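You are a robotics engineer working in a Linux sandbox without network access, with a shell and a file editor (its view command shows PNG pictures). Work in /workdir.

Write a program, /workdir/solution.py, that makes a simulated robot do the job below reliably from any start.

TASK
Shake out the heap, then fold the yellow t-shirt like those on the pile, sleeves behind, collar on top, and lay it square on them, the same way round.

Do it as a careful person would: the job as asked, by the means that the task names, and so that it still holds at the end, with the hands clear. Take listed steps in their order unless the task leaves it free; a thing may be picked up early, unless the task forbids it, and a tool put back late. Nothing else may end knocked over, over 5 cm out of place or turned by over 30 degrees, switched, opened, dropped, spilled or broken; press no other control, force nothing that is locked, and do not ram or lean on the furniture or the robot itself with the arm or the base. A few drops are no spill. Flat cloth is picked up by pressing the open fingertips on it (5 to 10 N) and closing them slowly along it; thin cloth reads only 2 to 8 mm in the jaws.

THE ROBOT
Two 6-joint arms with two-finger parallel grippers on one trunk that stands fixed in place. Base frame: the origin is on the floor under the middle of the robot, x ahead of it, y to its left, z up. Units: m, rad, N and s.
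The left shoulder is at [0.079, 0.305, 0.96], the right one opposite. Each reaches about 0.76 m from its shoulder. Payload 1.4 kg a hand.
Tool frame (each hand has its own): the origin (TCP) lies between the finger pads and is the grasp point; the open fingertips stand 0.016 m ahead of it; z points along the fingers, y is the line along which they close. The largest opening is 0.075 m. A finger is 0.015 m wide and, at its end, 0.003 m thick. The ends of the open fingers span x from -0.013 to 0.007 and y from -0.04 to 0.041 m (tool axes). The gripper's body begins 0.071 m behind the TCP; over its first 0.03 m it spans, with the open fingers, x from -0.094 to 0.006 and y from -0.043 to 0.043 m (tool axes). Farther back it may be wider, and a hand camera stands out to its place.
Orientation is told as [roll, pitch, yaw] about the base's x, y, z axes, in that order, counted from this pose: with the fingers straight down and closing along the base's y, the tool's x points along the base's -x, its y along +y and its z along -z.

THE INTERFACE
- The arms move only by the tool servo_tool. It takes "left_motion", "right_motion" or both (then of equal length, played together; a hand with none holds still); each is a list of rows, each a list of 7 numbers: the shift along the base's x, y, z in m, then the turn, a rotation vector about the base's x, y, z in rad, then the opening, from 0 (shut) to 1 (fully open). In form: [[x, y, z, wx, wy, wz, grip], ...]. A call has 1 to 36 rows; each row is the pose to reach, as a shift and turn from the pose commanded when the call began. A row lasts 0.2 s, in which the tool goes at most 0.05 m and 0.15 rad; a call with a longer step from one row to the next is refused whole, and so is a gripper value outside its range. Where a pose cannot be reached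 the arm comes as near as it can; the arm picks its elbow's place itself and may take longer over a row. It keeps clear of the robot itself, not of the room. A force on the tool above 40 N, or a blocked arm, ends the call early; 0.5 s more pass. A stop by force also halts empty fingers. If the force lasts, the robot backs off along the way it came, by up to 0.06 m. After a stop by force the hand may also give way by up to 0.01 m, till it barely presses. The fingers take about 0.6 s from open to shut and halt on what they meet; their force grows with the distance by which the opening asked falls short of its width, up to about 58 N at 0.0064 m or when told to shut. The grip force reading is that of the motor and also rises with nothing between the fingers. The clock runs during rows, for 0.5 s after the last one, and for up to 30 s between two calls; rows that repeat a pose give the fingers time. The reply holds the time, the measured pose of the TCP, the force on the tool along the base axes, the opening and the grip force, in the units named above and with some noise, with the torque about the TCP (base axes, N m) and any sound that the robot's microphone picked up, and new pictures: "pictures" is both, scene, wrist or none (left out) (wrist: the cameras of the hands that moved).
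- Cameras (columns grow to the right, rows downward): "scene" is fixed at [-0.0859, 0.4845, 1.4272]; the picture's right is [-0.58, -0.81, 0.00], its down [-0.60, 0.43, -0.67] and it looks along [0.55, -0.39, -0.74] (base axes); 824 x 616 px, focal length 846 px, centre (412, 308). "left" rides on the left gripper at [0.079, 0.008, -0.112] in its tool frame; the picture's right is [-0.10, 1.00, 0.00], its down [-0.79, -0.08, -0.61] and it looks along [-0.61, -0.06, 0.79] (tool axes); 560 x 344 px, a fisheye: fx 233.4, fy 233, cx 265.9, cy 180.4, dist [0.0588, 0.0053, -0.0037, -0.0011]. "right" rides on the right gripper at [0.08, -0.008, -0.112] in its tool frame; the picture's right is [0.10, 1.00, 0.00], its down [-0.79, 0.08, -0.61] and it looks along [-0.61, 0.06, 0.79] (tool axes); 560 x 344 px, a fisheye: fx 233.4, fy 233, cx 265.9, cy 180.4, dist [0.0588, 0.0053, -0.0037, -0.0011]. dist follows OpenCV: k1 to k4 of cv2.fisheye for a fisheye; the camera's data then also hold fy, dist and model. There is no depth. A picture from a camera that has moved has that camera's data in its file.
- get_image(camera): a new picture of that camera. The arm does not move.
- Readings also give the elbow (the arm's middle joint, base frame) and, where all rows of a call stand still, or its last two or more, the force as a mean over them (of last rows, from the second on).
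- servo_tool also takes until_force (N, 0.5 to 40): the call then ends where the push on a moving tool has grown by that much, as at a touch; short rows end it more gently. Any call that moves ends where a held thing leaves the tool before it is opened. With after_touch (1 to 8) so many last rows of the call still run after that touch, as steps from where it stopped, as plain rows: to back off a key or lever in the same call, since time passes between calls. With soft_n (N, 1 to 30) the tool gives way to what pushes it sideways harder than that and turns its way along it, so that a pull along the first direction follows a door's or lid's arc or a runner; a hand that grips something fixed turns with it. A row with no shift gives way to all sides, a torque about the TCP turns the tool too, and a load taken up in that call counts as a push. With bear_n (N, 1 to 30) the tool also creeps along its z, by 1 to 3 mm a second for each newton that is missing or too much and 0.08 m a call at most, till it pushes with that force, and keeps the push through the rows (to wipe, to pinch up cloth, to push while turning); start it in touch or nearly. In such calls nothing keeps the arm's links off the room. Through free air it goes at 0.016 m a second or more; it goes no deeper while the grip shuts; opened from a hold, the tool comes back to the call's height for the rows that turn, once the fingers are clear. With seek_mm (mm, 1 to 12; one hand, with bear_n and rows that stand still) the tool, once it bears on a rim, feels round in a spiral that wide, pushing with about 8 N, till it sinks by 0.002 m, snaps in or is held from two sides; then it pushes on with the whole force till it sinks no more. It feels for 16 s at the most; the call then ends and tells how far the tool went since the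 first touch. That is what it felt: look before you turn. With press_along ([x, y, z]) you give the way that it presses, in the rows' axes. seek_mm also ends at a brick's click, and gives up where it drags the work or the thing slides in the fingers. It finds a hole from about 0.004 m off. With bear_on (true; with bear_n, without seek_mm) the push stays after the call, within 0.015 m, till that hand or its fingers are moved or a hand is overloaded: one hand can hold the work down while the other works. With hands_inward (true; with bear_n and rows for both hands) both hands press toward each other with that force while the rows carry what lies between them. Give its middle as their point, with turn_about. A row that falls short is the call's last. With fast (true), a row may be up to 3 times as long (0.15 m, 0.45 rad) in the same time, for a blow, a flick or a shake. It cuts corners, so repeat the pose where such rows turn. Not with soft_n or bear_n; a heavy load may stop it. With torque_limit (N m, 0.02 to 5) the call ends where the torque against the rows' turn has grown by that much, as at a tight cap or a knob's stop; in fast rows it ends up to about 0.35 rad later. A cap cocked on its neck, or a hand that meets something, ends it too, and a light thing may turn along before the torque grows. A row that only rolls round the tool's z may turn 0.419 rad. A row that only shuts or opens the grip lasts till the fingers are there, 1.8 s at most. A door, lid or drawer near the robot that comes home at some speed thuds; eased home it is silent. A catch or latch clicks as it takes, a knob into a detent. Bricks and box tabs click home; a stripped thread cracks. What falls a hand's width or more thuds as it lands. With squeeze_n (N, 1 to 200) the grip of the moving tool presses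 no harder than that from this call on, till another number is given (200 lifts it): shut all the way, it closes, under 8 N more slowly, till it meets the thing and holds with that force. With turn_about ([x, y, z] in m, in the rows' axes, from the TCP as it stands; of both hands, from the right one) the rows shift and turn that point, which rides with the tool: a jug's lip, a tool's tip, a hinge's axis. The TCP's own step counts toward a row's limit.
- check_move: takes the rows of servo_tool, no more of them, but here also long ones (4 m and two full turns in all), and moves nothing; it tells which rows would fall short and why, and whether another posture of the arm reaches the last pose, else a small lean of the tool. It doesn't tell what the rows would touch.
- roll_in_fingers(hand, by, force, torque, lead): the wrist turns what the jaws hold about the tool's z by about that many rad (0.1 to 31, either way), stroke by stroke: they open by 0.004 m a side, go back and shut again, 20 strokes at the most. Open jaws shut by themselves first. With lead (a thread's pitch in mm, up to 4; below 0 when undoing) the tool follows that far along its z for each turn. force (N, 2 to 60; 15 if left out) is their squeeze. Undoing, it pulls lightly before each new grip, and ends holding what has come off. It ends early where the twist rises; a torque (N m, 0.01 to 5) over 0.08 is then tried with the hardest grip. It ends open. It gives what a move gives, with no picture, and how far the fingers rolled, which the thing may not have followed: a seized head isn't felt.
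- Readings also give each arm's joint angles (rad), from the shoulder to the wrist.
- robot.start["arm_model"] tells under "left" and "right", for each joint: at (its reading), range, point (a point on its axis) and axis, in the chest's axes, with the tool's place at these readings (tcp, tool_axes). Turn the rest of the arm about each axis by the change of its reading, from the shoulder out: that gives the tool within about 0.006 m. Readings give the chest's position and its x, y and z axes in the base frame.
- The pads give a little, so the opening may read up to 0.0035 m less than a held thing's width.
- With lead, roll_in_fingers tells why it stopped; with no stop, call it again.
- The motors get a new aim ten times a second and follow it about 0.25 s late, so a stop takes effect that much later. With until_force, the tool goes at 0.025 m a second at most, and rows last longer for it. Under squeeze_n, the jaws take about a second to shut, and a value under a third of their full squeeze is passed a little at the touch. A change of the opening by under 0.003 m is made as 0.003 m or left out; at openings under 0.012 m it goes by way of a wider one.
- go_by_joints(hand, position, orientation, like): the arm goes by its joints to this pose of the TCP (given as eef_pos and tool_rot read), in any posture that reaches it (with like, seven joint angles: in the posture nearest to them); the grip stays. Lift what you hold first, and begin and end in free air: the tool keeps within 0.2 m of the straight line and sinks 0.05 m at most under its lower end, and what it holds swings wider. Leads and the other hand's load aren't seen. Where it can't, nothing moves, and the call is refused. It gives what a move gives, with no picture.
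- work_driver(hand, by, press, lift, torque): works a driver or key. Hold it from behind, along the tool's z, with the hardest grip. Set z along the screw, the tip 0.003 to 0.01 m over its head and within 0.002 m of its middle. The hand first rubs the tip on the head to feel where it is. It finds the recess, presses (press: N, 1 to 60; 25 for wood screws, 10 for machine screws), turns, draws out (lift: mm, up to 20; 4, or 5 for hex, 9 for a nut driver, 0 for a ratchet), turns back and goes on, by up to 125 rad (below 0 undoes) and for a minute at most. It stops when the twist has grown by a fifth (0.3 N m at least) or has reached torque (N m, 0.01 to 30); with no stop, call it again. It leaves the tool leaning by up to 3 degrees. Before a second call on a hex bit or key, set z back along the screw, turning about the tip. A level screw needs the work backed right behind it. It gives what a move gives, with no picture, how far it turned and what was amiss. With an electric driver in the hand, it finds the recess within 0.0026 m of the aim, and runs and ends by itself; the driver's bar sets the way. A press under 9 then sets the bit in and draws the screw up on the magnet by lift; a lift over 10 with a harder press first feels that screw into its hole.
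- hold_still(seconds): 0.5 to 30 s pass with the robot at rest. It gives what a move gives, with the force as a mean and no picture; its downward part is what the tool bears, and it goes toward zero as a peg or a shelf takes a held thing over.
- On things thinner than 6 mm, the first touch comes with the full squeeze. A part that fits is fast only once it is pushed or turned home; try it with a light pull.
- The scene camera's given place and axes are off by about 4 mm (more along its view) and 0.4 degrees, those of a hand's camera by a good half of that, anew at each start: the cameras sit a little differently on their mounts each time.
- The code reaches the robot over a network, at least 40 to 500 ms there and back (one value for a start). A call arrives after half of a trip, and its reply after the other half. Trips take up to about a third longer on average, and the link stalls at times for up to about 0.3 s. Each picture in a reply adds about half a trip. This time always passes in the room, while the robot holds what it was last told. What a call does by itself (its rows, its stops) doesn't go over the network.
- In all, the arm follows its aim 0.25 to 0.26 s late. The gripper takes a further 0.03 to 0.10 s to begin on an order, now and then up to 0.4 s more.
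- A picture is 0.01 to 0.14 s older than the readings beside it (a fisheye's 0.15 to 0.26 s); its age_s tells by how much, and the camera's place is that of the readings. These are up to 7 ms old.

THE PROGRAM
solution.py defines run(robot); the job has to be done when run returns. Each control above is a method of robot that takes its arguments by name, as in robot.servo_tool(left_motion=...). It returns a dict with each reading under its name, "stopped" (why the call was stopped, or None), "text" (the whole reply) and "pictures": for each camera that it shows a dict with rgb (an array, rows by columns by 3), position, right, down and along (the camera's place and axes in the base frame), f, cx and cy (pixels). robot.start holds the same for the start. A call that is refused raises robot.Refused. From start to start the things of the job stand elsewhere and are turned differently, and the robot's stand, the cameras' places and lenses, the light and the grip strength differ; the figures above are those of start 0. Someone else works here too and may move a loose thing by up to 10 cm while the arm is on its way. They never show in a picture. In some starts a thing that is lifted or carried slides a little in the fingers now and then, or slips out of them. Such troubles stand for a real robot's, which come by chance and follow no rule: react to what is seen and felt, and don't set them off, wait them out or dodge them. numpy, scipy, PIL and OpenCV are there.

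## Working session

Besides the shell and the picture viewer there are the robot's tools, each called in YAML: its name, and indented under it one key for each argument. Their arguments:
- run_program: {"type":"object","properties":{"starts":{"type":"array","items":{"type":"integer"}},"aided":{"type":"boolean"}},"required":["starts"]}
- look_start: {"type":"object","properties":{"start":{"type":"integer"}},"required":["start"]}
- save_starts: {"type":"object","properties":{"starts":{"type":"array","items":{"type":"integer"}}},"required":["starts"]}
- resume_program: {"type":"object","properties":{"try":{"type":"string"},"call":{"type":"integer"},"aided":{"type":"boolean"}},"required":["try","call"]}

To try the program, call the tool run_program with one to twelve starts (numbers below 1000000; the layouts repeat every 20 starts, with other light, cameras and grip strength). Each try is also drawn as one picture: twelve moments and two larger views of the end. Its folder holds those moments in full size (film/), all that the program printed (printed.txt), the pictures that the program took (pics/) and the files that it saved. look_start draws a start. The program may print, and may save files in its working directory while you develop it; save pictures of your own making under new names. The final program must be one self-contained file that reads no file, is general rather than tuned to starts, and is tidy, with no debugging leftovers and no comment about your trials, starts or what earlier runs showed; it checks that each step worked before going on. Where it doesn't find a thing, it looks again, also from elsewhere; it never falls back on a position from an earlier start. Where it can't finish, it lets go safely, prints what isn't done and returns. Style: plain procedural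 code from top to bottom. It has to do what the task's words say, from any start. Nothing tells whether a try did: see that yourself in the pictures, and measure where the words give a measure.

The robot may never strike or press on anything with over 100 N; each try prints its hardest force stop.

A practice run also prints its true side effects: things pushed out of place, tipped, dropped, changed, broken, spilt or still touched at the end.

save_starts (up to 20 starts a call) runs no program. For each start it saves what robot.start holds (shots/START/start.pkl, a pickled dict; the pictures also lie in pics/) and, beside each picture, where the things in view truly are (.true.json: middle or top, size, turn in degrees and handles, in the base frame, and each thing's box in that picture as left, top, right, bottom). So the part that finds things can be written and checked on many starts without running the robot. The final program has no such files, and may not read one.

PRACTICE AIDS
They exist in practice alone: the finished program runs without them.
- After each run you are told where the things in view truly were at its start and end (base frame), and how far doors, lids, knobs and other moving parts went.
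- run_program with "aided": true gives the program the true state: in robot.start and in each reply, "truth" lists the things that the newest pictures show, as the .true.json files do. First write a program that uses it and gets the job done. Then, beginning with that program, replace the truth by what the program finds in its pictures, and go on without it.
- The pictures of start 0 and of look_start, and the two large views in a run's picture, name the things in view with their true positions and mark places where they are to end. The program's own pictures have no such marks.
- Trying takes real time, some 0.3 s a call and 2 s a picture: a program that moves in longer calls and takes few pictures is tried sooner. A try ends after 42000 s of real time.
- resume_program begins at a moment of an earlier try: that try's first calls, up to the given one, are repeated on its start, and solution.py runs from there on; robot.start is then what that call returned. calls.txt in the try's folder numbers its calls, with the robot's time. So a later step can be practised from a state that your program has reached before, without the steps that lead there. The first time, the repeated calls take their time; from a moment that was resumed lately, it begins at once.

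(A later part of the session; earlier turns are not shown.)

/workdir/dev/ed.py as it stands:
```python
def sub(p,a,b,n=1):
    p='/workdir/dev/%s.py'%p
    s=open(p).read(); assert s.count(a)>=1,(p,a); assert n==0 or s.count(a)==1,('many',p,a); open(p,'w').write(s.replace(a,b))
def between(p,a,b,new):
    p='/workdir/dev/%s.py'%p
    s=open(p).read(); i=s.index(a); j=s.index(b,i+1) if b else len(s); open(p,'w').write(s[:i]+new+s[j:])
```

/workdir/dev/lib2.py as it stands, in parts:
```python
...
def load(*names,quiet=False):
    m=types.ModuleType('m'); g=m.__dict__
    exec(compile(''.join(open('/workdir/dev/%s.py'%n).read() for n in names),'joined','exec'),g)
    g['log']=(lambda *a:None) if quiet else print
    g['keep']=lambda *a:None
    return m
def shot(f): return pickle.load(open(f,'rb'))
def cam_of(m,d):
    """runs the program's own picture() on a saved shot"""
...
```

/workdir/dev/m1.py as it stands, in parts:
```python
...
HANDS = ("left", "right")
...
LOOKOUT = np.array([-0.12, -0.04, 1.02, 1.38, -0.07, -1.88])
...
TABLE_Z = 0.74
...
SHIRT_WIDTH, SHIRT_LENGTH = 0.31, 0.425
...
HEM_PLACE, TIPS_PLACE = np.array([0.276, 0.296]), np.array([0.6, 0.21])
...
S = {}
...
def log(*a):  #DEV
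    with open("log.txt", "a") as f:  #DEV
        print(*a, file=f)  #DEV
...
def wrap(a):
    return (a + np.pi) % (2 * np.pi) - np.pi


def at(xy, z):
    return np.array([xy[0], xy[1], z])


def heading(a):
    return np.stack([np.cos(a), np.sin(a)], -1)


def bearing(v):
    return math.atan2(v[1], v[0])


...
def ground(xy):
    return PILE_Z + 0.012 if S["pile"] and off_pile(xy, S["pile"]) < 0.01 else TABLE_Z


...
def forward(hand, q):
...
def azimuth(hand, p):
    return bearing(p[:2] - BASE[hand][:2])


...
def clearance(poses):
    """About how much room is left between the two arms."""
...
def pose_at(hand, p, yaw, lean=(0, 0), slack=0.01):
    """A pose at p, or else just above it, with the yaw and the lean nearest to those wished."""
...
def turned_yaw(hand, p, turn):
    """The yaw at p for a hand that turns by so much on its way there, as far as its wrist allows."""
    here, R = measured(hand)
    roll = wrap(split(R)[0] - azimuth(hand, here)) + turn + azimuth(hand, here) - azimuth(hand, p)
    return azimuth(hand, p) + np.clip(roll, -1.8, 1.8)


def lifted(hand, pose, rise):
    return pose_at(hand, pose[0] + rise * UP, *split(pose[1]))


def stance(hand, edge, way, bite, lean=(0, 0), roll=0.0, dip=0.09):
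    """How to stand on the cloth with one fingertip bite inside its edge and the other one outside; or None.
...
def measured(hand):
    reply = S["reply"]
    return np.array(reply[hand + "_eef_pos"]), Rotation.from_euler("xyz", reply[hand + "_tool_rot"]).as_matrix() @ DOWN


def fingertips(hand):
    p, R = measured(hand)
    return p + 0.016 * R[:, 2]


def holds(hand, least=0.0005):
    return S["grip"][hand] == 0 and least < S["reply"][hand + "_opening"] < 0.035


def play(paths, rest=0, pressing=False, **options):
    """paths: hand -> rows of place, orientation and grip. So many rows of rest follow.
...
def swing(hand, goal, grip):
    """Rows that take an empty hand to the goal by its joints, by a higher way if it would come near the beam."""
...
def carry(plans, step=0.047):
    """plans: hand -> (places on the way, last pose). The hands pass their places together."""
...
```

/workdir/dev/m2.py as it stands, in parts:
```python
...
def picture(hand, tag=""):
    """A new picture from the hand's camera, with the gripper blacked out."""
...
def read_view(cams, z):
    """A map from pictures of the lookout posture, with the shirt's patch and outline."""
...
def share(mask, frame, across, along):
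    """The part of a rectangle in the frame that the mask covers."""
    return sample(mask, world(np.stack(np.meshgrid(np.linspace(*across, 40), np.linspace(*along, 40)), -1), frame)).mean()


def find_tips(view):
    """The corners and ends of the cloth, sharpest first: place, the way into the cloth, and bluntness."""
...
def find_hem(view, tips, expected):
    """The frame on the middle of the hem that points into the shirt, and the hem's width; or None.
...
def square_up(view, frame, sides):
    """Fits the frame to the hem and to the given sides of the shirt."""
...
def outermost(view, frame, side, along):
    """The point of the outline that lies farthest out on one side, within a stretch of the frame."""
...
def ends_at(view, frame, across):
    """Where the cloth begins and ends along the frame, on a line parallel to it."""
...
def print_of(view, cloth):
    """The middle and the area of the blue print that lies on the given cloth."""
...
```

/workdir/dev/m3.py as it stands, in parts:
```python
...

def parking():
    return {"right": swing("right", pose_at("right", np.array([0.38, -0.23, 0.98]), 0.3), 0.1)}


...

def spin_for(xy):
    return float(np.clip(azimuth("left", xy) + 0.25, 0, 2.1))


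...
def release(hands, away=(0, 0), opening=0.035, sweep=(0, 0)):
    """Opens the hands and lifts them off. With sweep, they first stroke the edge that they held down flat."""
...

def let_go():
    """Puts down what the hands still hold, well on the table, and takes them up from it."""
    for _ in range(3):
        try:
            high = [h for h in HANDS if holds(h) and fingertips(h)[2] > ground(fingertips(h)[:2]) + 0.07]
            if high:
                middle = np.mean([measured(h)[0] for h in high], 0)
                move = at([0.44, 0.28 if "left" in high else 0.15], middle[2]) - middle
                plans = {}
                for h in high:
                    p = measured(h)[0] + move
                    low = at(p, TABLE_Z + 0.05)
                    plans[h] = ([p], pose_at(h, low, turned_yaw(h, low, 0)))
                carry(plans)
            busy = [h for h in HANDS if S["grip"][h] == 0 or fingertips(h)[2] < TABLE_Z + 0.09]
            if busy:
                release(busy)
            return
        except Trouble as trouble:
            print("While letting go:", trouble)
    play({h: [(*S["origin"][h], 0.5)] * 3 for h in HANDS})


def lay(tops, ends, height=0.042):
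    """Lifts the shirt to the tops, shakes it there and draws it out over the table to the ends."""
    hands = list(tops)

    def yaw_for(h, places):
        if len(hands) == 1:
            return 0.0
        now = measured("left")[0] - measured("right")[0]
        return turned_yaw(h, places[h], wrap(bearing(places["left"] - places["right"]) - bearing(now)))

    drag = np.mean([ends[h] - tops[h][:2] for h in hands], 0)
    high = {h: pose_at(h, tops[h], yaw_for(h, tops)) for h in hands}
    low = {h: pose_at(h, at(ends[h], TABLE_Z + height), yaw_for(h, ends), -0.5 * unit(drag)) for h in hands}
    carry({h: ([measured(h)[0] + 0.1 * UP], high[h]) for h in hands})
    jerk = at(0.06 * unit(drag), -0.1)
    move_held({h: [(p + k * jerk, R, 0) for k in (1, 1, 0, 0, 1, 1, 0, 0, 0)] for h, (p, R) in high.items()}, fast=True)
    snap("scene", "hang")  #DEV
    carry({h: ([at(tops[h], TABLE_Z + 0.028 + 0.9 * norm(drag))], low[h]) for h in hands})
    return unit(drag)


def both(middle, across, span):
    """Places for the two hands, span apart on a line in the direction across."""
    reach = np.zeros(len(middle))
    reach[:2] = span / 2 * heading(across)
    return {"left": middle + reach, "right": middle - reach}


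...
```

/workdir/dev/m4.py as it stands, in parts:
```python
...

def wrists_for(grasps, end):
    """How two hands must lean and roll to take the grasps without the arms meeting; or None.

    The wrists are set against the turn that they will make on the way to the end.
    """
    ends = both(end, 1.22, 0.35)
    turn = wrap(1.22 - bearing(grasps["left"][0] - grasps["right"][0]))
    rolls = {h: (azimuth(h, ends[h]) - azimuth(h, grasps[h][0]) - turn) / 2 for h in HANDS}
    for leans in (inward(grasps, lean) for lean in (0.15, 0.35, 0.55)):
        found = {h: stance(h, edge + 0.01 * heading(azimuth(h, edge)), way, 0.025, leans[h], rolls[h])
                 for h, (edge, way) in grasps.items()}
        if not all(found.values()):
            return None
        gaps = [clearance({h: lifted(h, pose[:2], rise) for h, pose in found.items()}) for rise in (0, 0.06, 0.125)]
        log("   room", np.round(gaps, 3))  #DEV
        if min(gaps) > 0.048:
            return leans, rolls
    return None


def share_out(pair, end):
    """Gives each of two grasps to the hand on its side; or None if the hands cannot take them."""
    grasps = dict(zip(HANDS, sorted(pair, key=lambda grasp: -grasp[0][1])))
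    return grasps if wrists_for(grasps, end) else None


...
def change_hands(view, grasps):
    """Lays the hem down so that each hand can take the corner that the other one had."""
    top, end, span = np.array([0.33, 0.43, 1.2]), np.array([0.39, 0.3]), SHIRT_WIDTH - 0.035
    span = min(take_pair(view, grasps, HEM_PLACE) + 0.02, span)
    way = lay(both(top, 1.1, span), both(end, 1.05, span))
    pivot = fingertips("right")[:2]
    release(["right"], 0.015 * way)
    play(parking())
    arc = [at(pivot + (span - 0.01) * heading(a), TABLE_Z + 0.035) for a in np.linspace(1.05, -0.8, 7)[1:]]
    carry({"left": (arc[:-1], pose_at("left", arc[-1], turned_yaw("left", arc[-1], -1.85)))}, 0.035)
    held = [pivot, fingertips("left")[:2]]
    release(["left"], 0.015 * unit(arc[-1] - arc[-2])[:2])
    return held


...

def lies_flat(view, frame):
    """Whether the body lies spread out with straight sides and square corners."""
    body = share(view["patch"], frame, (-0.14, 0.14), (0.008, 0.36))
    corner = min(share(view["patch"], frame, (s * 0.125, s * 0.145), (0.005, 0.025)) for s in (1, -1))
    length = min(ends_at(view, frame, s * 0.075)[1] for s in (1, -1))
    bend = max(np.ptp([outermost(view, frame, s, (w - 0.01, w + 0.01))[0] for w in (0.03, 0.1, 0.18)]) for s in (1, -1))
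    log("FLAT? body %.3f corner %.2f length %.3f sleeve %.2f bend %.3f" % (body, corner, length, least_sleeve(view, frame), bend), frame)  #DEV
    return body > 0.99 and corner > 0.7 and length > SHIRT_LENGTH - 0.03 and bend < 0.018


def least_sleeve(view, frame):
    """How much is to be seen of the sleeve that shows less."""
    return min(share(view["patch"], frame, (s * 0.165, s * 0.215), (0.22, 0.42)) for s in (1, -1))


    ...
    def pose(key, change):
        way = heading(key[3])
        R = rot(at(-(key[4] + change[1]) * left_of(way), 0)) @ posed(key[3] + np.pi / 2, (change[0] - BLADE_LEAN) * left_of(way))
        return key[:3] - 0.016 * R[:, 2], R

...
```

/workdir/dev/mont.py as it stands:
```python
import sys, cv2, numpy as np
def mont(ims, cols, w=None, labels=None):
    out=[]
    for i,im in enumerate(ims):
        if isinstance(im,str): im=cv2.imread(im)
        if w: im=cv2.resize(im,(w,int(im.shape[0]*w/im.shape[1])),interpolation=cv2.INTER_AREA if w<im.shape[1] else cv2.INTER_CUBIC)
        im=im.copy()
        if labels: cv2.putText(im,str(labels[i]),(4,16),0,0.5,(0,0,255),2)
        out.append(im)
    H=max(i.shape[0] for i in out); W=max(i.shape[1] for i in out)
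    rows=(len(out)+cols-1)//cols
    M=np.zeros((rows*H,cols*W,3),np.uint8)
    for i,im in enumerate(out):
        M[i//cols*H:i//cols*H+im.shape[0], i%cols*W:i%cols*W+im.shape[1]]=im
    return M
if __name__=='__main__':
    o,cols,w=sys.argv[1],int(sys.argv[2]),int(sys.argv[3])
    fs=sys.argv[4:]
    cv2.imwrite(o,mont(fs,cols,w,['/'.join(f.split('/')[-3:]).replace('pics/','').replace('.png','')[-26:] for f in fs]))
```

View /workdir/view/a.png

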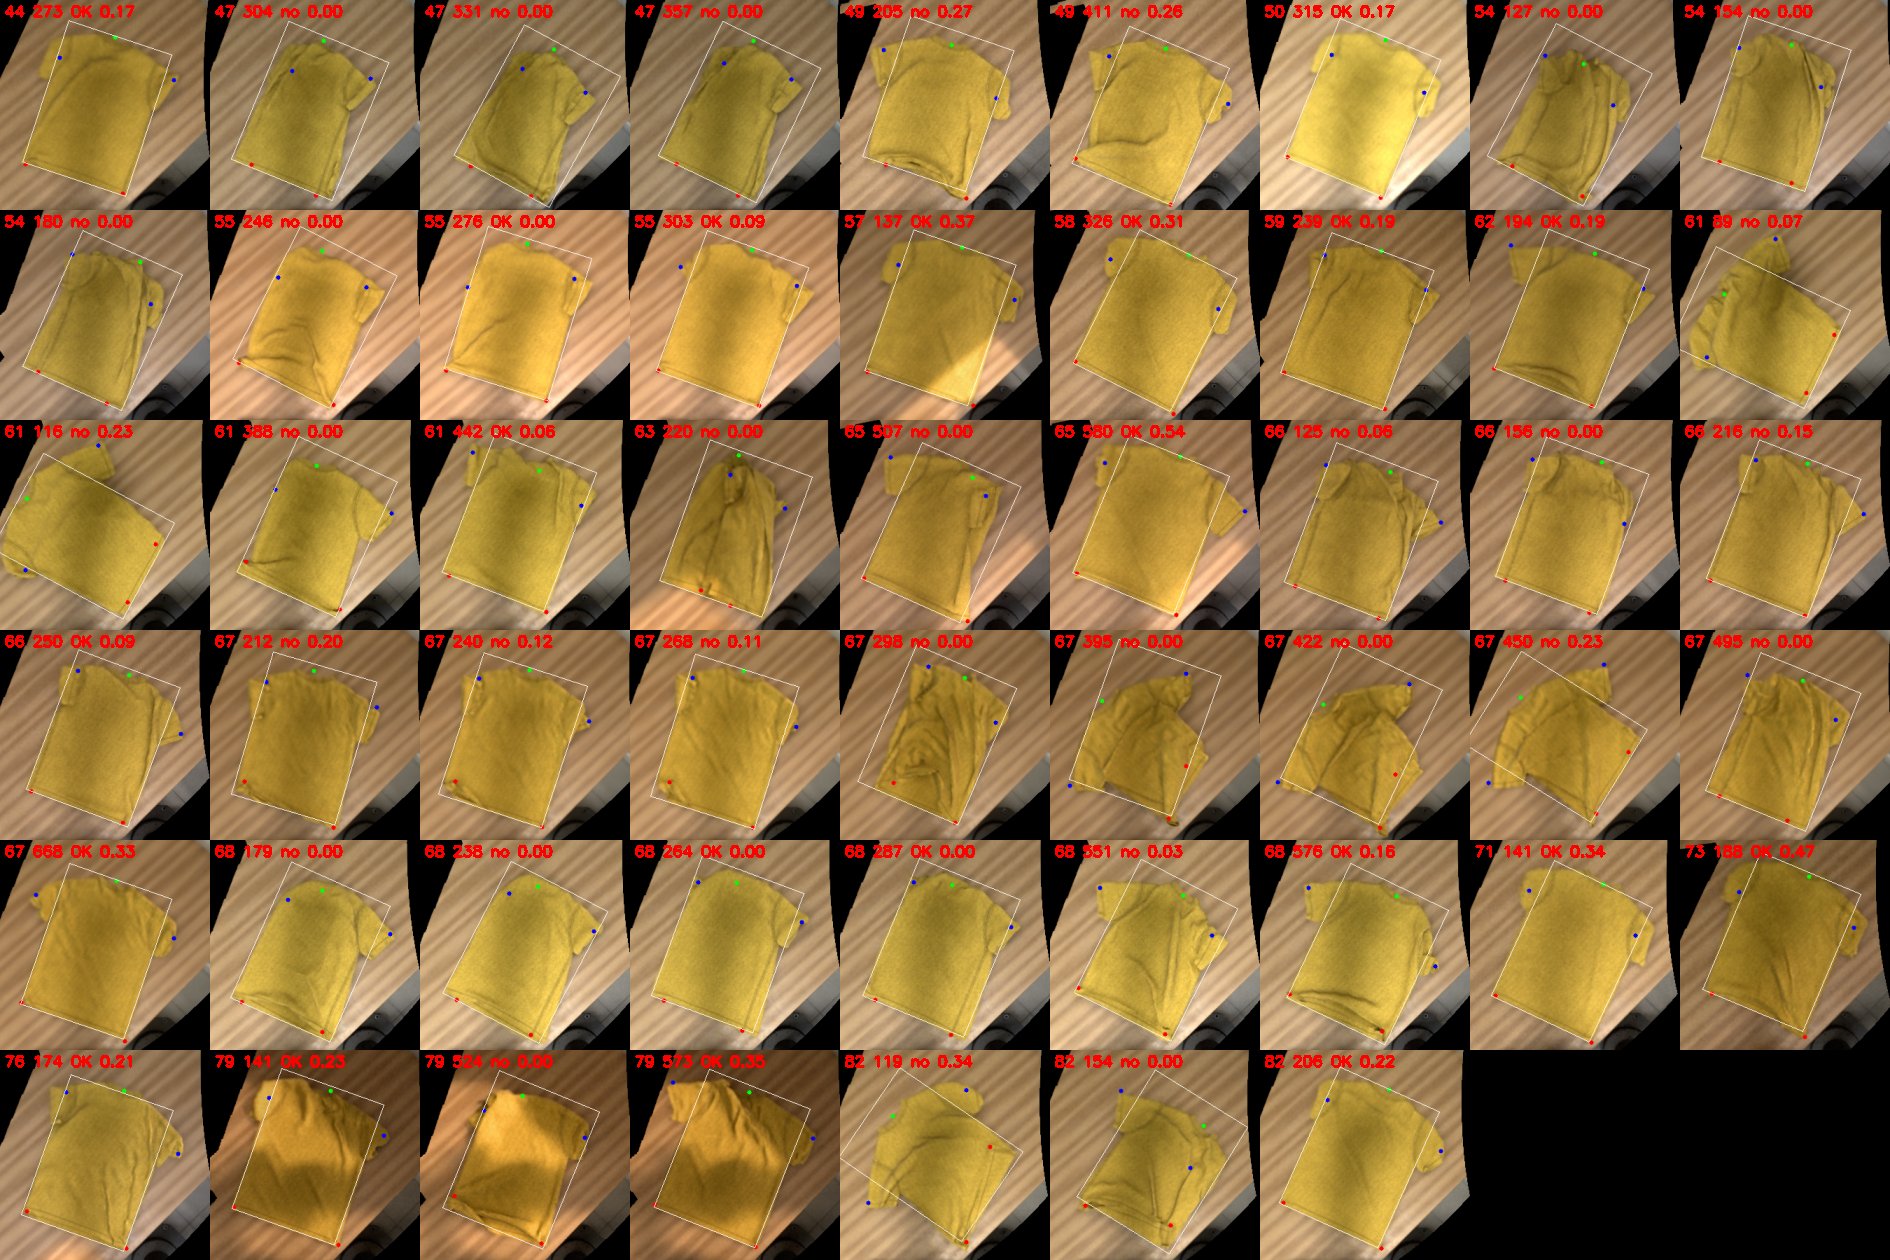

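```bash
cd /workdir; for s in 63 65 72; do echo == $s; grep -n -B7 "TROUBLE.*\(force\|blocked\|short\)" runs/043_start$s/log.txt | cut -c1-330 | grep -v "shift\|eps\|SNAP" | tail -42; done | cut -c1-300
```

```text
== 63
109-  t=107.8 (11s) left to [0.256 0.256 0.816] y-1.0 [ 0.1 -0. ] err [-0.005  0.001 -0.001] [0.006 0.003 0.011] F [2.6, -0.7, 1.3] open 0.0455   
110-  t=107.8 (11s) right to [0.581 0.06  0.817] y0.6 [0.5 0.5] err [-0.003 -0.004 -0.001] [-0.012 -0.003 -0.002] F [0.7, 0.6, -0.1] open 0.0455   
114-  t=110.2 (24s) left to [0.258 0.252 0.752] y-1.0 [ 0.2 -0.1] err [0.002 0.001 0.007] [0.007 0.004 0.001] F [1.8, -2.0, 14.1] open 0.0455 stopped in row 5 (left hand): the force on the tool passed its limit at 47 N (the readings are from after the stop); the commanded pose is now the measured on
115-  t=110.2 (24s) right to [0.591 0.065 0.755] y0.7 [0.5 0.5] err [0.002 0.002 0.011] [ 0.002 -0.004 -0.006] F [-1.1, -0.3, 3.0] open 0.0455 stopped in row 5 (left hand): the force on the tool passed its limit at 47 N (the readings are from after the stop); the commanded pose is now the measured o
116:TROUBLE a move was stopped: stopped in row 5 (left hand): the force on the tool passed its limit at 47 N (the readings are from after the stop); the commanded pose is now the measured one
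--
599-  t=655.7 (10s) left to [0.268 0.233 0.818] y1.5 [ 0.1 -0.1] err [-0.     0.001 -0.   ] [-0.002  0.     0.007] F [0.1, -1.6, 2.4] open 0.0459   
600-  t=655.7 (10s) right to [ 0.5   -0.021  0.817] y0.1 [0.2 0.1] err [-0.004 -0.    -0.003] [-0.011  0.009  0.01 ] F [6.3, 3.6, -0.2] open 0.0462   
604-  t=658.6 (68s) left to [0.27  0.239 0.753] y1.7 [ 0.1 -0.1] err [-0.002 -0.001  0.006] [-0.018  0.013 -0.004] F [0.1, 0.8, 0.6] open 0.0459 stopped in row 6 (left hand): the force on the tool passed its limit at 47 N (the readings are from after the stop); the commanded pose is now the measured
605-  t=658.6 (68s) right to [ 0.5   -0.005  0.753] y0.1 [0.3 0.1] err [0.004 0.001 0.009] [ 0.014 -0.008 -0.002] F [-3.4, -2.2, 3.4] open 0.0462 stopped in row 6 (left hand): the force on the tool passed its limit at 47 N (the readings are from after the stop); the commanded pose is now the measure
606:TROUBLE a move was stopped: stopped in row 6 (left hand): the force on the tool passed its limit at 47 N (the readings are from after the stop); the commanded pose is now the measured one
== 65
126-  t=142.4 (12s) left to [0.272 0.257 0.818] y1.6 [ 0.1 -0.1] err [-0.002  0.002  0.001] [-0.003  0.001  0.006] F [-0.6, 0.6, 2.6] open 0.0458   
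127-  t=142.4 (12s) right to [0.583 0.055 0.817] y0.4 [0.6 0.4] err [-0.001 -0.003  0.004] [-0.006 -0.004  0.01 ] F [0.6, 0.2, 2.0] open 0.0461   
131-  t=146.2 (55s) left to [0.272 0.263 0.753] y1.8 [ 0.1 -0.1] err [ 0.001 -0.003  0.007] [-0.022 -0.    -0.018] F [0.7, 1.1, 3.0] open 0.0458 stopped in row 6 (left hand): the force on the tool passed its limit at 49 N (the readings are from after the stop); the commanded pose is now the measured
132-  t=146.2 (55s) right to [0.593 0.061 0.755] y0.4 [0.7 0.4] err [0.006 0.005 0.006] [ 0.022 -0.028  0.   ] F [-3.6, -2.3, 1.7] open 0.0461 stopped in row 6 (left hand): the force on the tool passed its limit at 49 N (the readings are from after the stop); the commanded pose is now the measured o
133:TROUBLE a move was stopped: stopped in row 6 (left hand): the force on the tool passed its limit at 49 N (the readings are from after the stop); the commanded pose is now the measured one
== 72
176-  t=193.5 (44s) right to [0.264 0.231 0.755] y2.0 [-0.1  0.5] err [0.001 0.001 0.012] [0.005 0.006 0.003] F [-4.6, -11.1, 16.2] open 0.046   
177-  t=194.6 (31s) right to [0.264 0.231 0.762] y2.0 [-0.1  0.5] err [0.001 0.002 0.007] [0.011 0.004 0.004] F [-4.6, -10.7, 7.6] open 0.0459   
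178-  t=195.6 (34s) left to [0.668 0.391 0.761] y0.3 [0.6 0.3] err [0.001 0.001 0.005] [ 0.007 -0.003  0.006] F [5.3, 0.1, 8.0] open 0.0453   
179-  t=197.9 (79s) left to [0.661 0.413 0.761] y0.3 [0.6 0.3] err [ 0.009 -0.001  0.006] [ 0.005 -0.043  0.004] F [8.7, 0.1, 4.1] open 0.0026   
180-  t=197.9 (79s) right to [0.286 0.239 0.762] y2.0 [-0.1  0.5] err [0.    0.007 0.008] [0.031 0.004 0.001] F [-1.7, -4.7, 5.6] open 0.0022   
181-  t=199.4 (52s) left to [0.314 0.504 1.21 ] y1.2 [0.5 0.6] err [ 0.354 -0.09  -0.368] [ 0.165  0.215 -0.677] F [11.2, 2.0, -0.3] open 0.0025   
182-  t=199.4 (52s) right to [0.206 0.096 1.21 ] y2.9 [0.2 0.6] err [ 0.08   0.15  -0.382] [-0.063  0.714 -0.599] F [2.7, 7.2, -1.5] open 0.0022  ['row 2 (row 2: the arm would meet the other arm; short by 0.02 m and 0.035 rad)'] 
183:TROUBLE an arm fell short of its goal
--
295-  t=329.7 (210s) left to [0.317 0.513 1.21 ] y-0.3 [0.6 0.4] err [0.    0.    0.005] [ 0.003 -0.003  0.001] F [-2.5, -1.3, -5.8] open 0.0022   
296-  t=329.7 (210s) right to [0.203 0.087 1.21 ] y0.0 [0.2 0.7] err [-0.004  0.006  0.003] [ 0.005 -0.001 -0.002] F [-1.3, -3.9, -5.5] open 0.0017   
298-  t=333.6 (246s) left to [0.657 0.423 0.782] y-0.3 [0.6 0.1] err [ 0.006  0.004 -0.   ] [ 0.023 -0.016 -0.011] F [-10.4, -1.6, 3.2] open 0.0022   
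299-  t=333.6 (246s) right to [ 0.543 -0.003  0.782] y0.0 [0.2 0.5] err [ 0.007 -0.005  0.   ] [-0.002 -0.004 -0.016] F [-11.3, -3.4, 0.5] open 0.0016   
300-  t=335.8 (96s) left to [0.651 0.417 0.901] y-0.3 [0.7 0.1] err [-0.005  0.    -0.059] [-0.012  0.066  0.002] F [-7.6, -1.8, -1.5] open 0.0352 stopped in row 7 (right hand): the arm was blocked; the commanded pose is now the measured one  
301-  t=335.8 (96s) right to [ 0.557 -0.035  0.901] y0.0 [0.2 0.6] err [-0.023 -0.001 -0.072] [-0.038  0.152  0.03 ] F [-4.2, -0.8, -2.1] open 0.0347 stopped in row 7 (right hand): the arm was blocked; the commanded pose is now the measured one  
302:TROUBLE a move was stopped: stopped in row 7 (right hand): the arm was blocked; the commanded pose is now the measured one
--
379-  t=415.9 (15s) left to [0.306 0.151 0.817] y-0.6 [ 0.2 -0. ] err [-0.001 -0.     0.002] [-0.001  0.005  0.01 ] F [1.0, 0.2, 1.6] open 0.0403   
380-  t=415.9 (15s) right to [0.519 0.007 0.818] y2.4 [ 0.2 -0. ] err [0.003 0.    0.003] [ 0.014 -0.     0.004] F [-8.9, -7.4, 1.0] open 0.0401   
384-  t=418.5 (15s) left to [0.306 0.141 0.752] y-0.6 [ 0.2 -0. ] err [0.001 0.001 0.017] [-0.003 -0.005 -0.005] F [-2.3, 1.9, 3.6] open 0.0403   
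385-  t=418.5 (15s) right to [0.513 0.017 0.755] y2.5 [ 0.3 -0.1] err [ 0.003 -0.004  0.045] [ 0.024  0.02  -0.049] F [-0.4, -0.2, 1.8] open 0.0401  ['row 2 (row 2: the arm would meet the other arm; short by 0.011 m and 0.052 rad)'] 
386:TROUBLE an arm fell short of its goal
--
463-  t=505.7 (15s) left to [0.231 0.21  0.816] y-1.3 [0.1 0. ] err [-0.003 -0.001  0.   ] [ 0.002 -0.     0.014] F [-1.0, 0.8, 2.7] open 0.0456   
464-  t=505.7 (15s) right to [ 0.509 -0.018  0.817] y0.7 [0.2 0.2] err [-0.001 -0.003  0.003] [ 0.002 -0.002 -0.001] F [-7.5, -4.6, -0.1] open 0.046   
468-  t=509.1 (63s) left to [0.235 0.203 0.752] y-1.3 [ 0.1 -0.1] err [0.001 0.    0.008] [0.017 0.003 0.001] F [-0.9, 0.3, 14.8] open 0.0455 stopped in row 6 (left hand): the force on the tool passed its limit at 46 N (the readings are from after the stop); the commanded pose is now the measured on
469-  t=509.1 (63s) right to [ 0.505 -0.006  0.753] y0.7 [0.2 0.2] err [0.001 0.    0.01 ] [ 0.001 -0.002  0.004] F [-2.5, -1.3, 2.6] open 0.046 stopped in row 6 (left hand): the force on the tool passed its limit at 46 N (the readings are from after the stop); the commanded pose is now the measured
470:TROUBLE a move was stopped: stopped in row 6 (left hand): the force on the tool passed its limit at 46 N (the readings are from after the stop); the commanded pose is now the measured one
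```

```bash
cd /workdir; mkdir -p dev/old/v048; cp dev/m?.py dev/old/v048/; cat > /tmp/e1.py <<'EOF'
import sys; sys.path.insert(0,'/workdir/dev'); from ed import *
# --- m3: moving an empty hand aside, letting go
between('m3','def parking():','def spin_for(xy):','''def lookout(spin):
    return {"left": swing("left", forward("left", LOOKOUT + [spin, 0, 0, 0, 0, 0]), 0.1)}


def parking():
    return {"right": swing("right", pose_at("right", np.array([0.38, -0.23, 0.98]), 0.3), 0.1)}


def look(spin, tag=""):
    """A picture from the left arm's lookout posture, turned by spin, with the right arm out of the way."""
    play({**lookout(spin), **parking()}, rest=2)
    return picture("left", tag)


''')
between('m3','def let_go():','def lay(tops','''def let_go():
    """Puts down what the hands still hold, well on the table, and takes them up from it."""
    for _ in range(3):
        try:
            high = [h for h in HANDS if holds(h) and fingertips(h)[2] > ground(fingertips(h)[:2]) + 0.07]
            others = [h for h in HANDS if h not in high and (S["grip"][h] == 0 or fingertips(h)[2] < TABLE_Z + 0.09)]
            if others:
                release(others)
            if len(high) == 1:
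                play(parking() if high == ["left"] else lookout(1.0))
            if high:
                middle = np.mean([measured(h)[0] for h in high], 0)
                move = at([0.44, 0.28 if "left" in high else 0.15], middle[2]) - middle
                lows = {h: at(measured(h)[0] + move, TABLE_Z + 0.05) for h in high}
                carry({h: ([measured(h)[0] + move], pose_at(h, low, turned_yaw(h, low, 0))) for h, low in lows.items()})
                release(high)
            return
        except Trouble as trouble:
            print("While letting go:", trouble)
    play({h: [(*S["origin"][h], 0.5)] * 3 for h in HANDS})


''')
# --- m4
between('m4','def wrists_for(grasps, end):','def share_out','''def wrists_for(grasps, end):
    """How two hands must lean and roll to take the grasps without the arms meeting; or None.

    The wrists are set against the turn that they will make on the way to the end.
    """
    ends = both(end, 1.22, 0.35)
    turn = wrap(1.22 - bearing(grasps["left"][0] - grasps["right"][0]))
    rolls = {h: (azimuth(h, ends[h]) - azimuth(h, grasps[h][0]) - turn) / 2 for h in HANDS}
    widest, best = 0.048 if end is HEM_PLACE else 0.062, None
    for leans in (inward(grasps, lean) for lean in (0.15, 0.35, 0.55)):
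        found = {h: stance(h, edge + 0.01 * heading(azimuth(h, edge)), way, 0.025, leans[h], rolls[h])
                 for h, (edge, way) in grasps.items()}
        if widest > 0.075 or not all(found.values()):
            break
        gap = min(clearance({h: lifted(h, pose[:2], rise) for h, pose in found.items()}) for rise in (0, 0.06, 0.125))
        log("   room %.3f" % gap)  #DEV
        if gap > widest:
            widest, best = gap, (leans, rolls)
    return best


''')
sub('m4','np.linspace(1.05, -0.8, 7)[1:]]','np.linspace(1.05, -0.92, 7)[1:]]')
sub('m4','turned_yaw("left", arc[-1], -1.85)','turned_yaw("left", arc[-1], -1.97)')
between('m4','def lies_flat(view, frame):','def least_sleeve','''def lies_flat(view, frame):
    """Whether the body lies spread out with straight sides and square corners."""
    body = share(view["patch"], frame, (-0.14, 0.14), (0.045, 0.36))
    corner = min(share(view["patch"], frame, (s * 0.095, s * 0.115), (0.005, 0.025)) for s in (1, -1))
    length = min(ends_at(view, frame, s * 0.075)[1] for s in (1, -1))
    bend = max(np.ptp([outermost(view, frame, s, (w - 0.01, w + 0.01))[0] for w in (0.06, 0.12, 0.18)]) for s in (1, -1))
    log("FLAT? body %.3f corner %.2f length %.3f sleeve %.2f bend %.3f" % (body, corner, length, least_sleeve(view, frame), bend), frame)  #DEV
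    return body > 0.99 and corner > 0.7 and length > SHIRT_LENGTH - 0.03 and bend < 0.016


''')
EOF
python3 /tmp/e1.py; cat dev/ed.py; cat > /tmp/t70.py <<'EOF'
import sys,re; sys.path.insert(0,'/workdir/dev')
from lib2 import *
m=load('m1','m2','m3','m4',quiet=True); out=[]
for r in sorted(glob.glob('runs/04[23]_*')):
    for f in sorted(glob.glob(r+'/shot_*_after_hem.pkl')):
        d=shot(f); v=m.read_view([cam_of(m,d)],0.744); m.S['pile']=None
        if m.print_of(v,v['yellow'])[1]>0.0003: continue
        tips=m.find_tips(v); hem=m.find_hem(v,tips,[m.HEM_PLACE])
        if not hem: print(r[-2:],int(d['t']),'no hem'); continue
        fr=m.square_up(v,hem[0],(1,-1)); L=[]
        m.log=lambda *a:L.append(a[0])
        try: ok=m.lies_flat(v,fr)
        except m.Trouble: ok=False
        m.log=lambda *a:None
        print(r[-2:],int(d['t']),'OK' if ok else '--',L[0][6:] if L else '', 'w %.3f'%hem[1])
EOF
python3 /tmp/t70.py
```

```text
def sub(p,a,b,n=1):
    p='/workdir/dev/%s.py'%p
    s=open(p).read(); assert s.count(a)>=1,(p,a); assert n==0 or s.count(a)==1,('many',p,a); open(p,'w').write(s.replace(a,b))
def between(p,a,b,new):
    p='/workdir/dev/%s.py'%p
    s=open(p).read(); i=s.index(a); j=s.index(b,i+1) if b else len(s); open(p,'w').write(s[:i]+new+s[j:])
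44 273 OK body 1.000 corner 1.00 length 0.409 sleeve 0.17 bend 0.005 w 0.307
47 304 -- body 0.945 corner 1.00 length 0.381 sleeve 0.00 bend 0.026 w 0.290
47 331 -- body 0.896 corner 0.98 length 0.354 sleeve 0.00 bend 0.038 w 0.284
47 357 -- body 0.919 corner 1.00 length 0.379 sleeve 0.00 bend 0.032 w 0.297
49 205 -- body 0.999 corner 1.00 length 0.383 sleeve 0.27 bend 0.016 w 0.287
49 411 -- body 0.997 corner 0.88 length 0.407 sleeve 0.26 bend 0.027 w 0.311
50 315 OK body 1.000 corner 1.00 length 0.413 sleeve 0.17 bend 0.006 w 0.299
54 127 -- body 0.926 corner 1.00 length 0.381 sleeve 0.00 bend 0.005 w 0.287
54 154 -- body 0.991 corner 1.00 length 0.380 sleeve 0.00 bend 0.007 w 0.306
54 180 -- body 0.982 corner 1.00 length 0.383 sleeve 0.00 bend 0.017 w 0.311
55 246 -- body 0.983 corner 1.00 length 0.384 sleeve 0.00 bend 0.017 w 0.294
55 276 OK body 1.000 corner 1.00 length 0.395 sleeve 0.00 bend 0.011 w 0.305
55 303 OK body 1.000 corner 1.00 length 0.399 sleeve 0.09 bend 0.002 w 0.297
57 137 OK body 1.000 corner 1.00 length 0.421 sleeve 0.37 bend 0.004 w 0.315
58 326 OK body 1.000 corner 1.00 length 0.431 sleeve 0.31 bend 0.004 w 0.318
59 239 OK body 1.000 corner 1.00 length 0.411 sleeve 0.19 bend 0.002 w 0.309
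62 194 OK body 1.000 corner 1.00 length 0.400 sleeve 0.19 bend 0.003 w 0.302
61 89 -- body 0.980 corner 0.43 length 0.374 sleeve 0.07 bend 0.029 w 0.238
61 116 -- body 0.989 corner 0.75 length 0.423 sleeve 0.23 bend 0.026 w 0.243
61 388 -- body 0.982 corner 1.00 length 0.373 sleeve 0.00 bend 0.017 w 0.312
61 442 OK body 1.000 corner 1.00 length 0.400 sleeve 0.06 bend 0.004 w 0.316
63 220 -- body 0.899 corner 1.00 length 0.357 sleeve 0.00 bend 0.035 w 0.311
65 507 -- body 0.942 corner 1.00 length 0.405 sleeve 0.00 bend 0.036 w 0.318
65 580 OK body 1.000 corner 1.00 length 0.426 sleeve 0.54 bend 0.005 w 0.313
66 125 -- body 0.999 corner 1.00 length 0.380 sleeve 0.06 bend 0.002 w 0.311
66 156 -- body 0.997 corner 1.00 length 0.383 sleeve 0.00 bend 0.007 w 0.313
66 216 -- body 1.000 corner 1.00 length 0.395 sleeve 0.15 bend 0.004 w 0.313
66 250 OK body 1.000 corner 1.00 length 0.405 sleeve 0.09 bend 0.003 w 0.297
67 212 -- body 1.000 corner 0.88 length 0.394 sleeve 0.20 bend 0.009 w 0.305
67 240 OK body 1.000 corner 0.96 length 0.406 sleeve 0.12 bend 0.004 w 0.304
67 268 OK body 1.000 corner 0.88 length 0.408 sleeve 0.11 bend 0.001 w 0.248
67 298 -- body 0.925 corner 0.55 length 0.393 sleeve 0.00 bend 0.012 w 0.255
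67 395 -- body 0.852 corner 1.00 length 0.323 sleeve 0.00 bend 0.032 w 0.307
67 422 -- body 0.856 corner 1.00 length 0.324 sleeve 0.00 bend 0.029 w 0.333
67 450 -- body 0.926 corner 1.00 length 0.345 sleeve 0.23 bend 0.109 w 0.283
67 495 -- body 0.982 corner 1.00 length 0.385 sleeve 0.00 bend 0.012 w 0.296
67 668 OK body 1.000 corner 1.00 length 0.409 sleeve 0.33 bend 0.002 w 0.304
68 179 -- body 0.987 corner 1.00 length 0.407 sleeve 0.00 bend 0.015 w 0.313
68 238 -- body 0.990 corner 0.98 length 0.410 sleeve 0.00 bend 0.018 w 0.318
68 264 OK body 1.000 corner 1.00 length 0.406 sleeve 0.00 bend 0.014 w 0.314
68 287 OK body 1.000 corner 1.00 length 0.400 sleeve 0.00 bend 0.008 w 0.319
68 551 -- body 0.990 corner 1.00 length 0.375 sleeve 0.03 bend 0.006 w 0.305
68 576 OK body 0.997 corner 1.00 length 0.402 sleeve 0.16 bend 0.002 w 0.306
71 141 OK body 1.000 corner 1.00 length 0.425 sleeve 0.34 bend 0.004 w 0.312
73 188 OK body 1.000 corner 1.00 length 0.421 sleeve 0.47 bend 0.012 w 0.302
76 174 OK body 1.000 corner 1.00 length 0.427 sleeve 0.21 bend 0.005 w 0.316
79 141 OK body 1.000 corner 1.00 length 0.399 sleeve 0.23 bend 0.001 w 0.319
79 524 -- body 0.986 corner 0.90 length 0.392 sleeve 0.00 bend 0.015 w 0.313
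79 573 OK body 1.000 corner 1.00 length 0.403 sleeve 0.35 bend 0.002 w 0.317
82 119 -- body 0.967 corner 0.83 length 0.356 sleeve 0.34 bend 0.072 w 0.309
82 154 -- body 0.966 corner 1.00 length 0.358 sleeve 0.00 bend 0.013 w 0.273
82 206 OK body 1.000 corner 1.00 length 0.417 sleeve 0.22 bend 0.001 w 0.308
```

```bash
cd /workdir; grep -h "strip\|room\|^MOVE\|peak" runs/043_start63/log.txt | cut -c1-100 | tr '\n' ';' | cut -c1-2500; echo; echo; grep -h "strip" runs/04[23]_*/log.txt | awk '{printf "%.2f ", $2}'; echo; cat dev/after.py
```

```text
MOVE tip;MOVE tip;   strip 0.4640387914819191;   room [0.318 0.304 0.303];MOVE pair;   room [0.318 0.304 0.303];   peak 0.22222261815753747 (array([0.35 , 0.286]), array([0.997, 0.081]));   room [0.162 0.162 0.17 ];MOVE pair;   room [0.162 0.162 0.17 ];   peak 0.35104322454720077 (array([0.254, 0.252]), array([0.84 , 0.543]));   room [0.081 0.051 0.016];   room [0.081 0.051 0.016];   room [0.081 0.051 0.016];   room [0.222 0.222 0.225];MOVE pair;   room [0.222 0.222 0.225];MOVE tip;MOVE tip;   strip 0.4600043478055398;   room [0.327 0.313 0.313];MOVE pair;   room [0.327 0.313 0.313];   room [0.067 0.067 0.071];MOVE hem;   room [0.067 0.067 0.071];   room [0.108 0.108 0.11 ];MOVE shoulders;   room [0.108 0.108 0.11 ];MOVE tip;MOVE tip;   strip 0.3848843982288708;MOVE tip;   strip 0.46827342440074476;   room [0.278 0.259 0.251];MOVE pair;   room [0.278 0.259 0.251];   peak 0.18402739375713145 (array([0.398, 0.306]), array([ 0.978, -0.208]));   room [0.204 0.204 0.203];MOVE pair;   room [0.204 0.204 0.203];   room [0.042 0.042 0.045];   room [0.06 0.06 0.06];MOVE hem;   room [0.042 0.042 0.045];   room [0.06 0.06 0.06];MOVE tip;MOVE tip;   strip 0.3460057802985378;MOVE tip;   strip 0.33517159784206063;MOVE tip;   strip 0.3770411118167355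;MOVE tip;   strip 0.40329145788126974;MOVE tip;   strip 0.4071559897631373;MOVE tip;   strip 0.41342472107990835;MOVE tip;   strip 0.4452954075667073;   room [0.285 0.268 0.267];MOVE pair;   room [0.285 0.268 0.267];   peak 0.2898833379970913 (array([0.264, 0.236]), array([0.986, 0.167]));   room [0.105 0.071 0.043];   room [0.107 0.072 0.047];   room [0.107 0.072 0.047];   room [0.19  0.19  0.198];MOVE pair;   room [0.19  0.19  0.198];MOVE tip;


0.50 0.48 0.47 0.52 0.48 0.39 0.48 0.46 0.52 0.52 0.48 0.47 0.50 0.51 0.47 0.43 0.44 0.47 0.44 0.50 0.50 0.54 0.51 0.50 0.50 0.49 0.50 0.48 0.48 0.46 0.46 0.38 0.47 0.35 0.34 0.38 0.40 0.41 0.41 0.45 0.46 0.48 0.47 0.48 0.48 0.44 0.42 0.33 0.43 0.43 0.44 0.48 0.51 0.49 0.53 0.46 0.48 0.52 0.46 0.51 0.48 0.44 0.45 0.45 
"""after.py cols scale runs[:from:to]... -> table views after each move"""
import sys; sys.path.insert(0,'/workdir/dev')
from lib2 import *
m=load('m1','m2',quiet=True); ims=[]; names=[]
for a in sys.argv[3:]:
    r,*t=a.split(':'); t=[int(x) for x in t] or [0,9999]
    for f in sorted(glob.glob(r+'/shot_*_left_after_*.pkl')):
        d=shot(f)
        if not t[0]<=d['t']<=t[1] or d['tag']=='after_None': continue
        v=m.read_view([cam_of(m,d)],0.746); im=np.ascontiguousarray(v['top'][...,::-1])
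        tr=truth_of(d)
        if tr:
            for k,c in enumerate(tr['own_corners']): cv2.circle(im,px(c),3,((0,0,255),(0,0,255),(255,0,0),(255,0,0))[k],-1)
            cv2.circle(im,px(tr['neck']),3,(0,255,0),-1)
        ims.append(crop(im,0.16,0.8,-0.1,0.62,float(sys.argv[2]))); names.append('%s %d %s'%(r[-2:],d['t'],d['tag'][6:]))
cv2.imwrite('/workdir/view/a.png',mont(ims,int(sys.argv[1]),None,names))
```

```bash
cd /workdir; python3 dev/after.py 5 0.9 runs/043_start63:410:660
```

```text
(no output)
```

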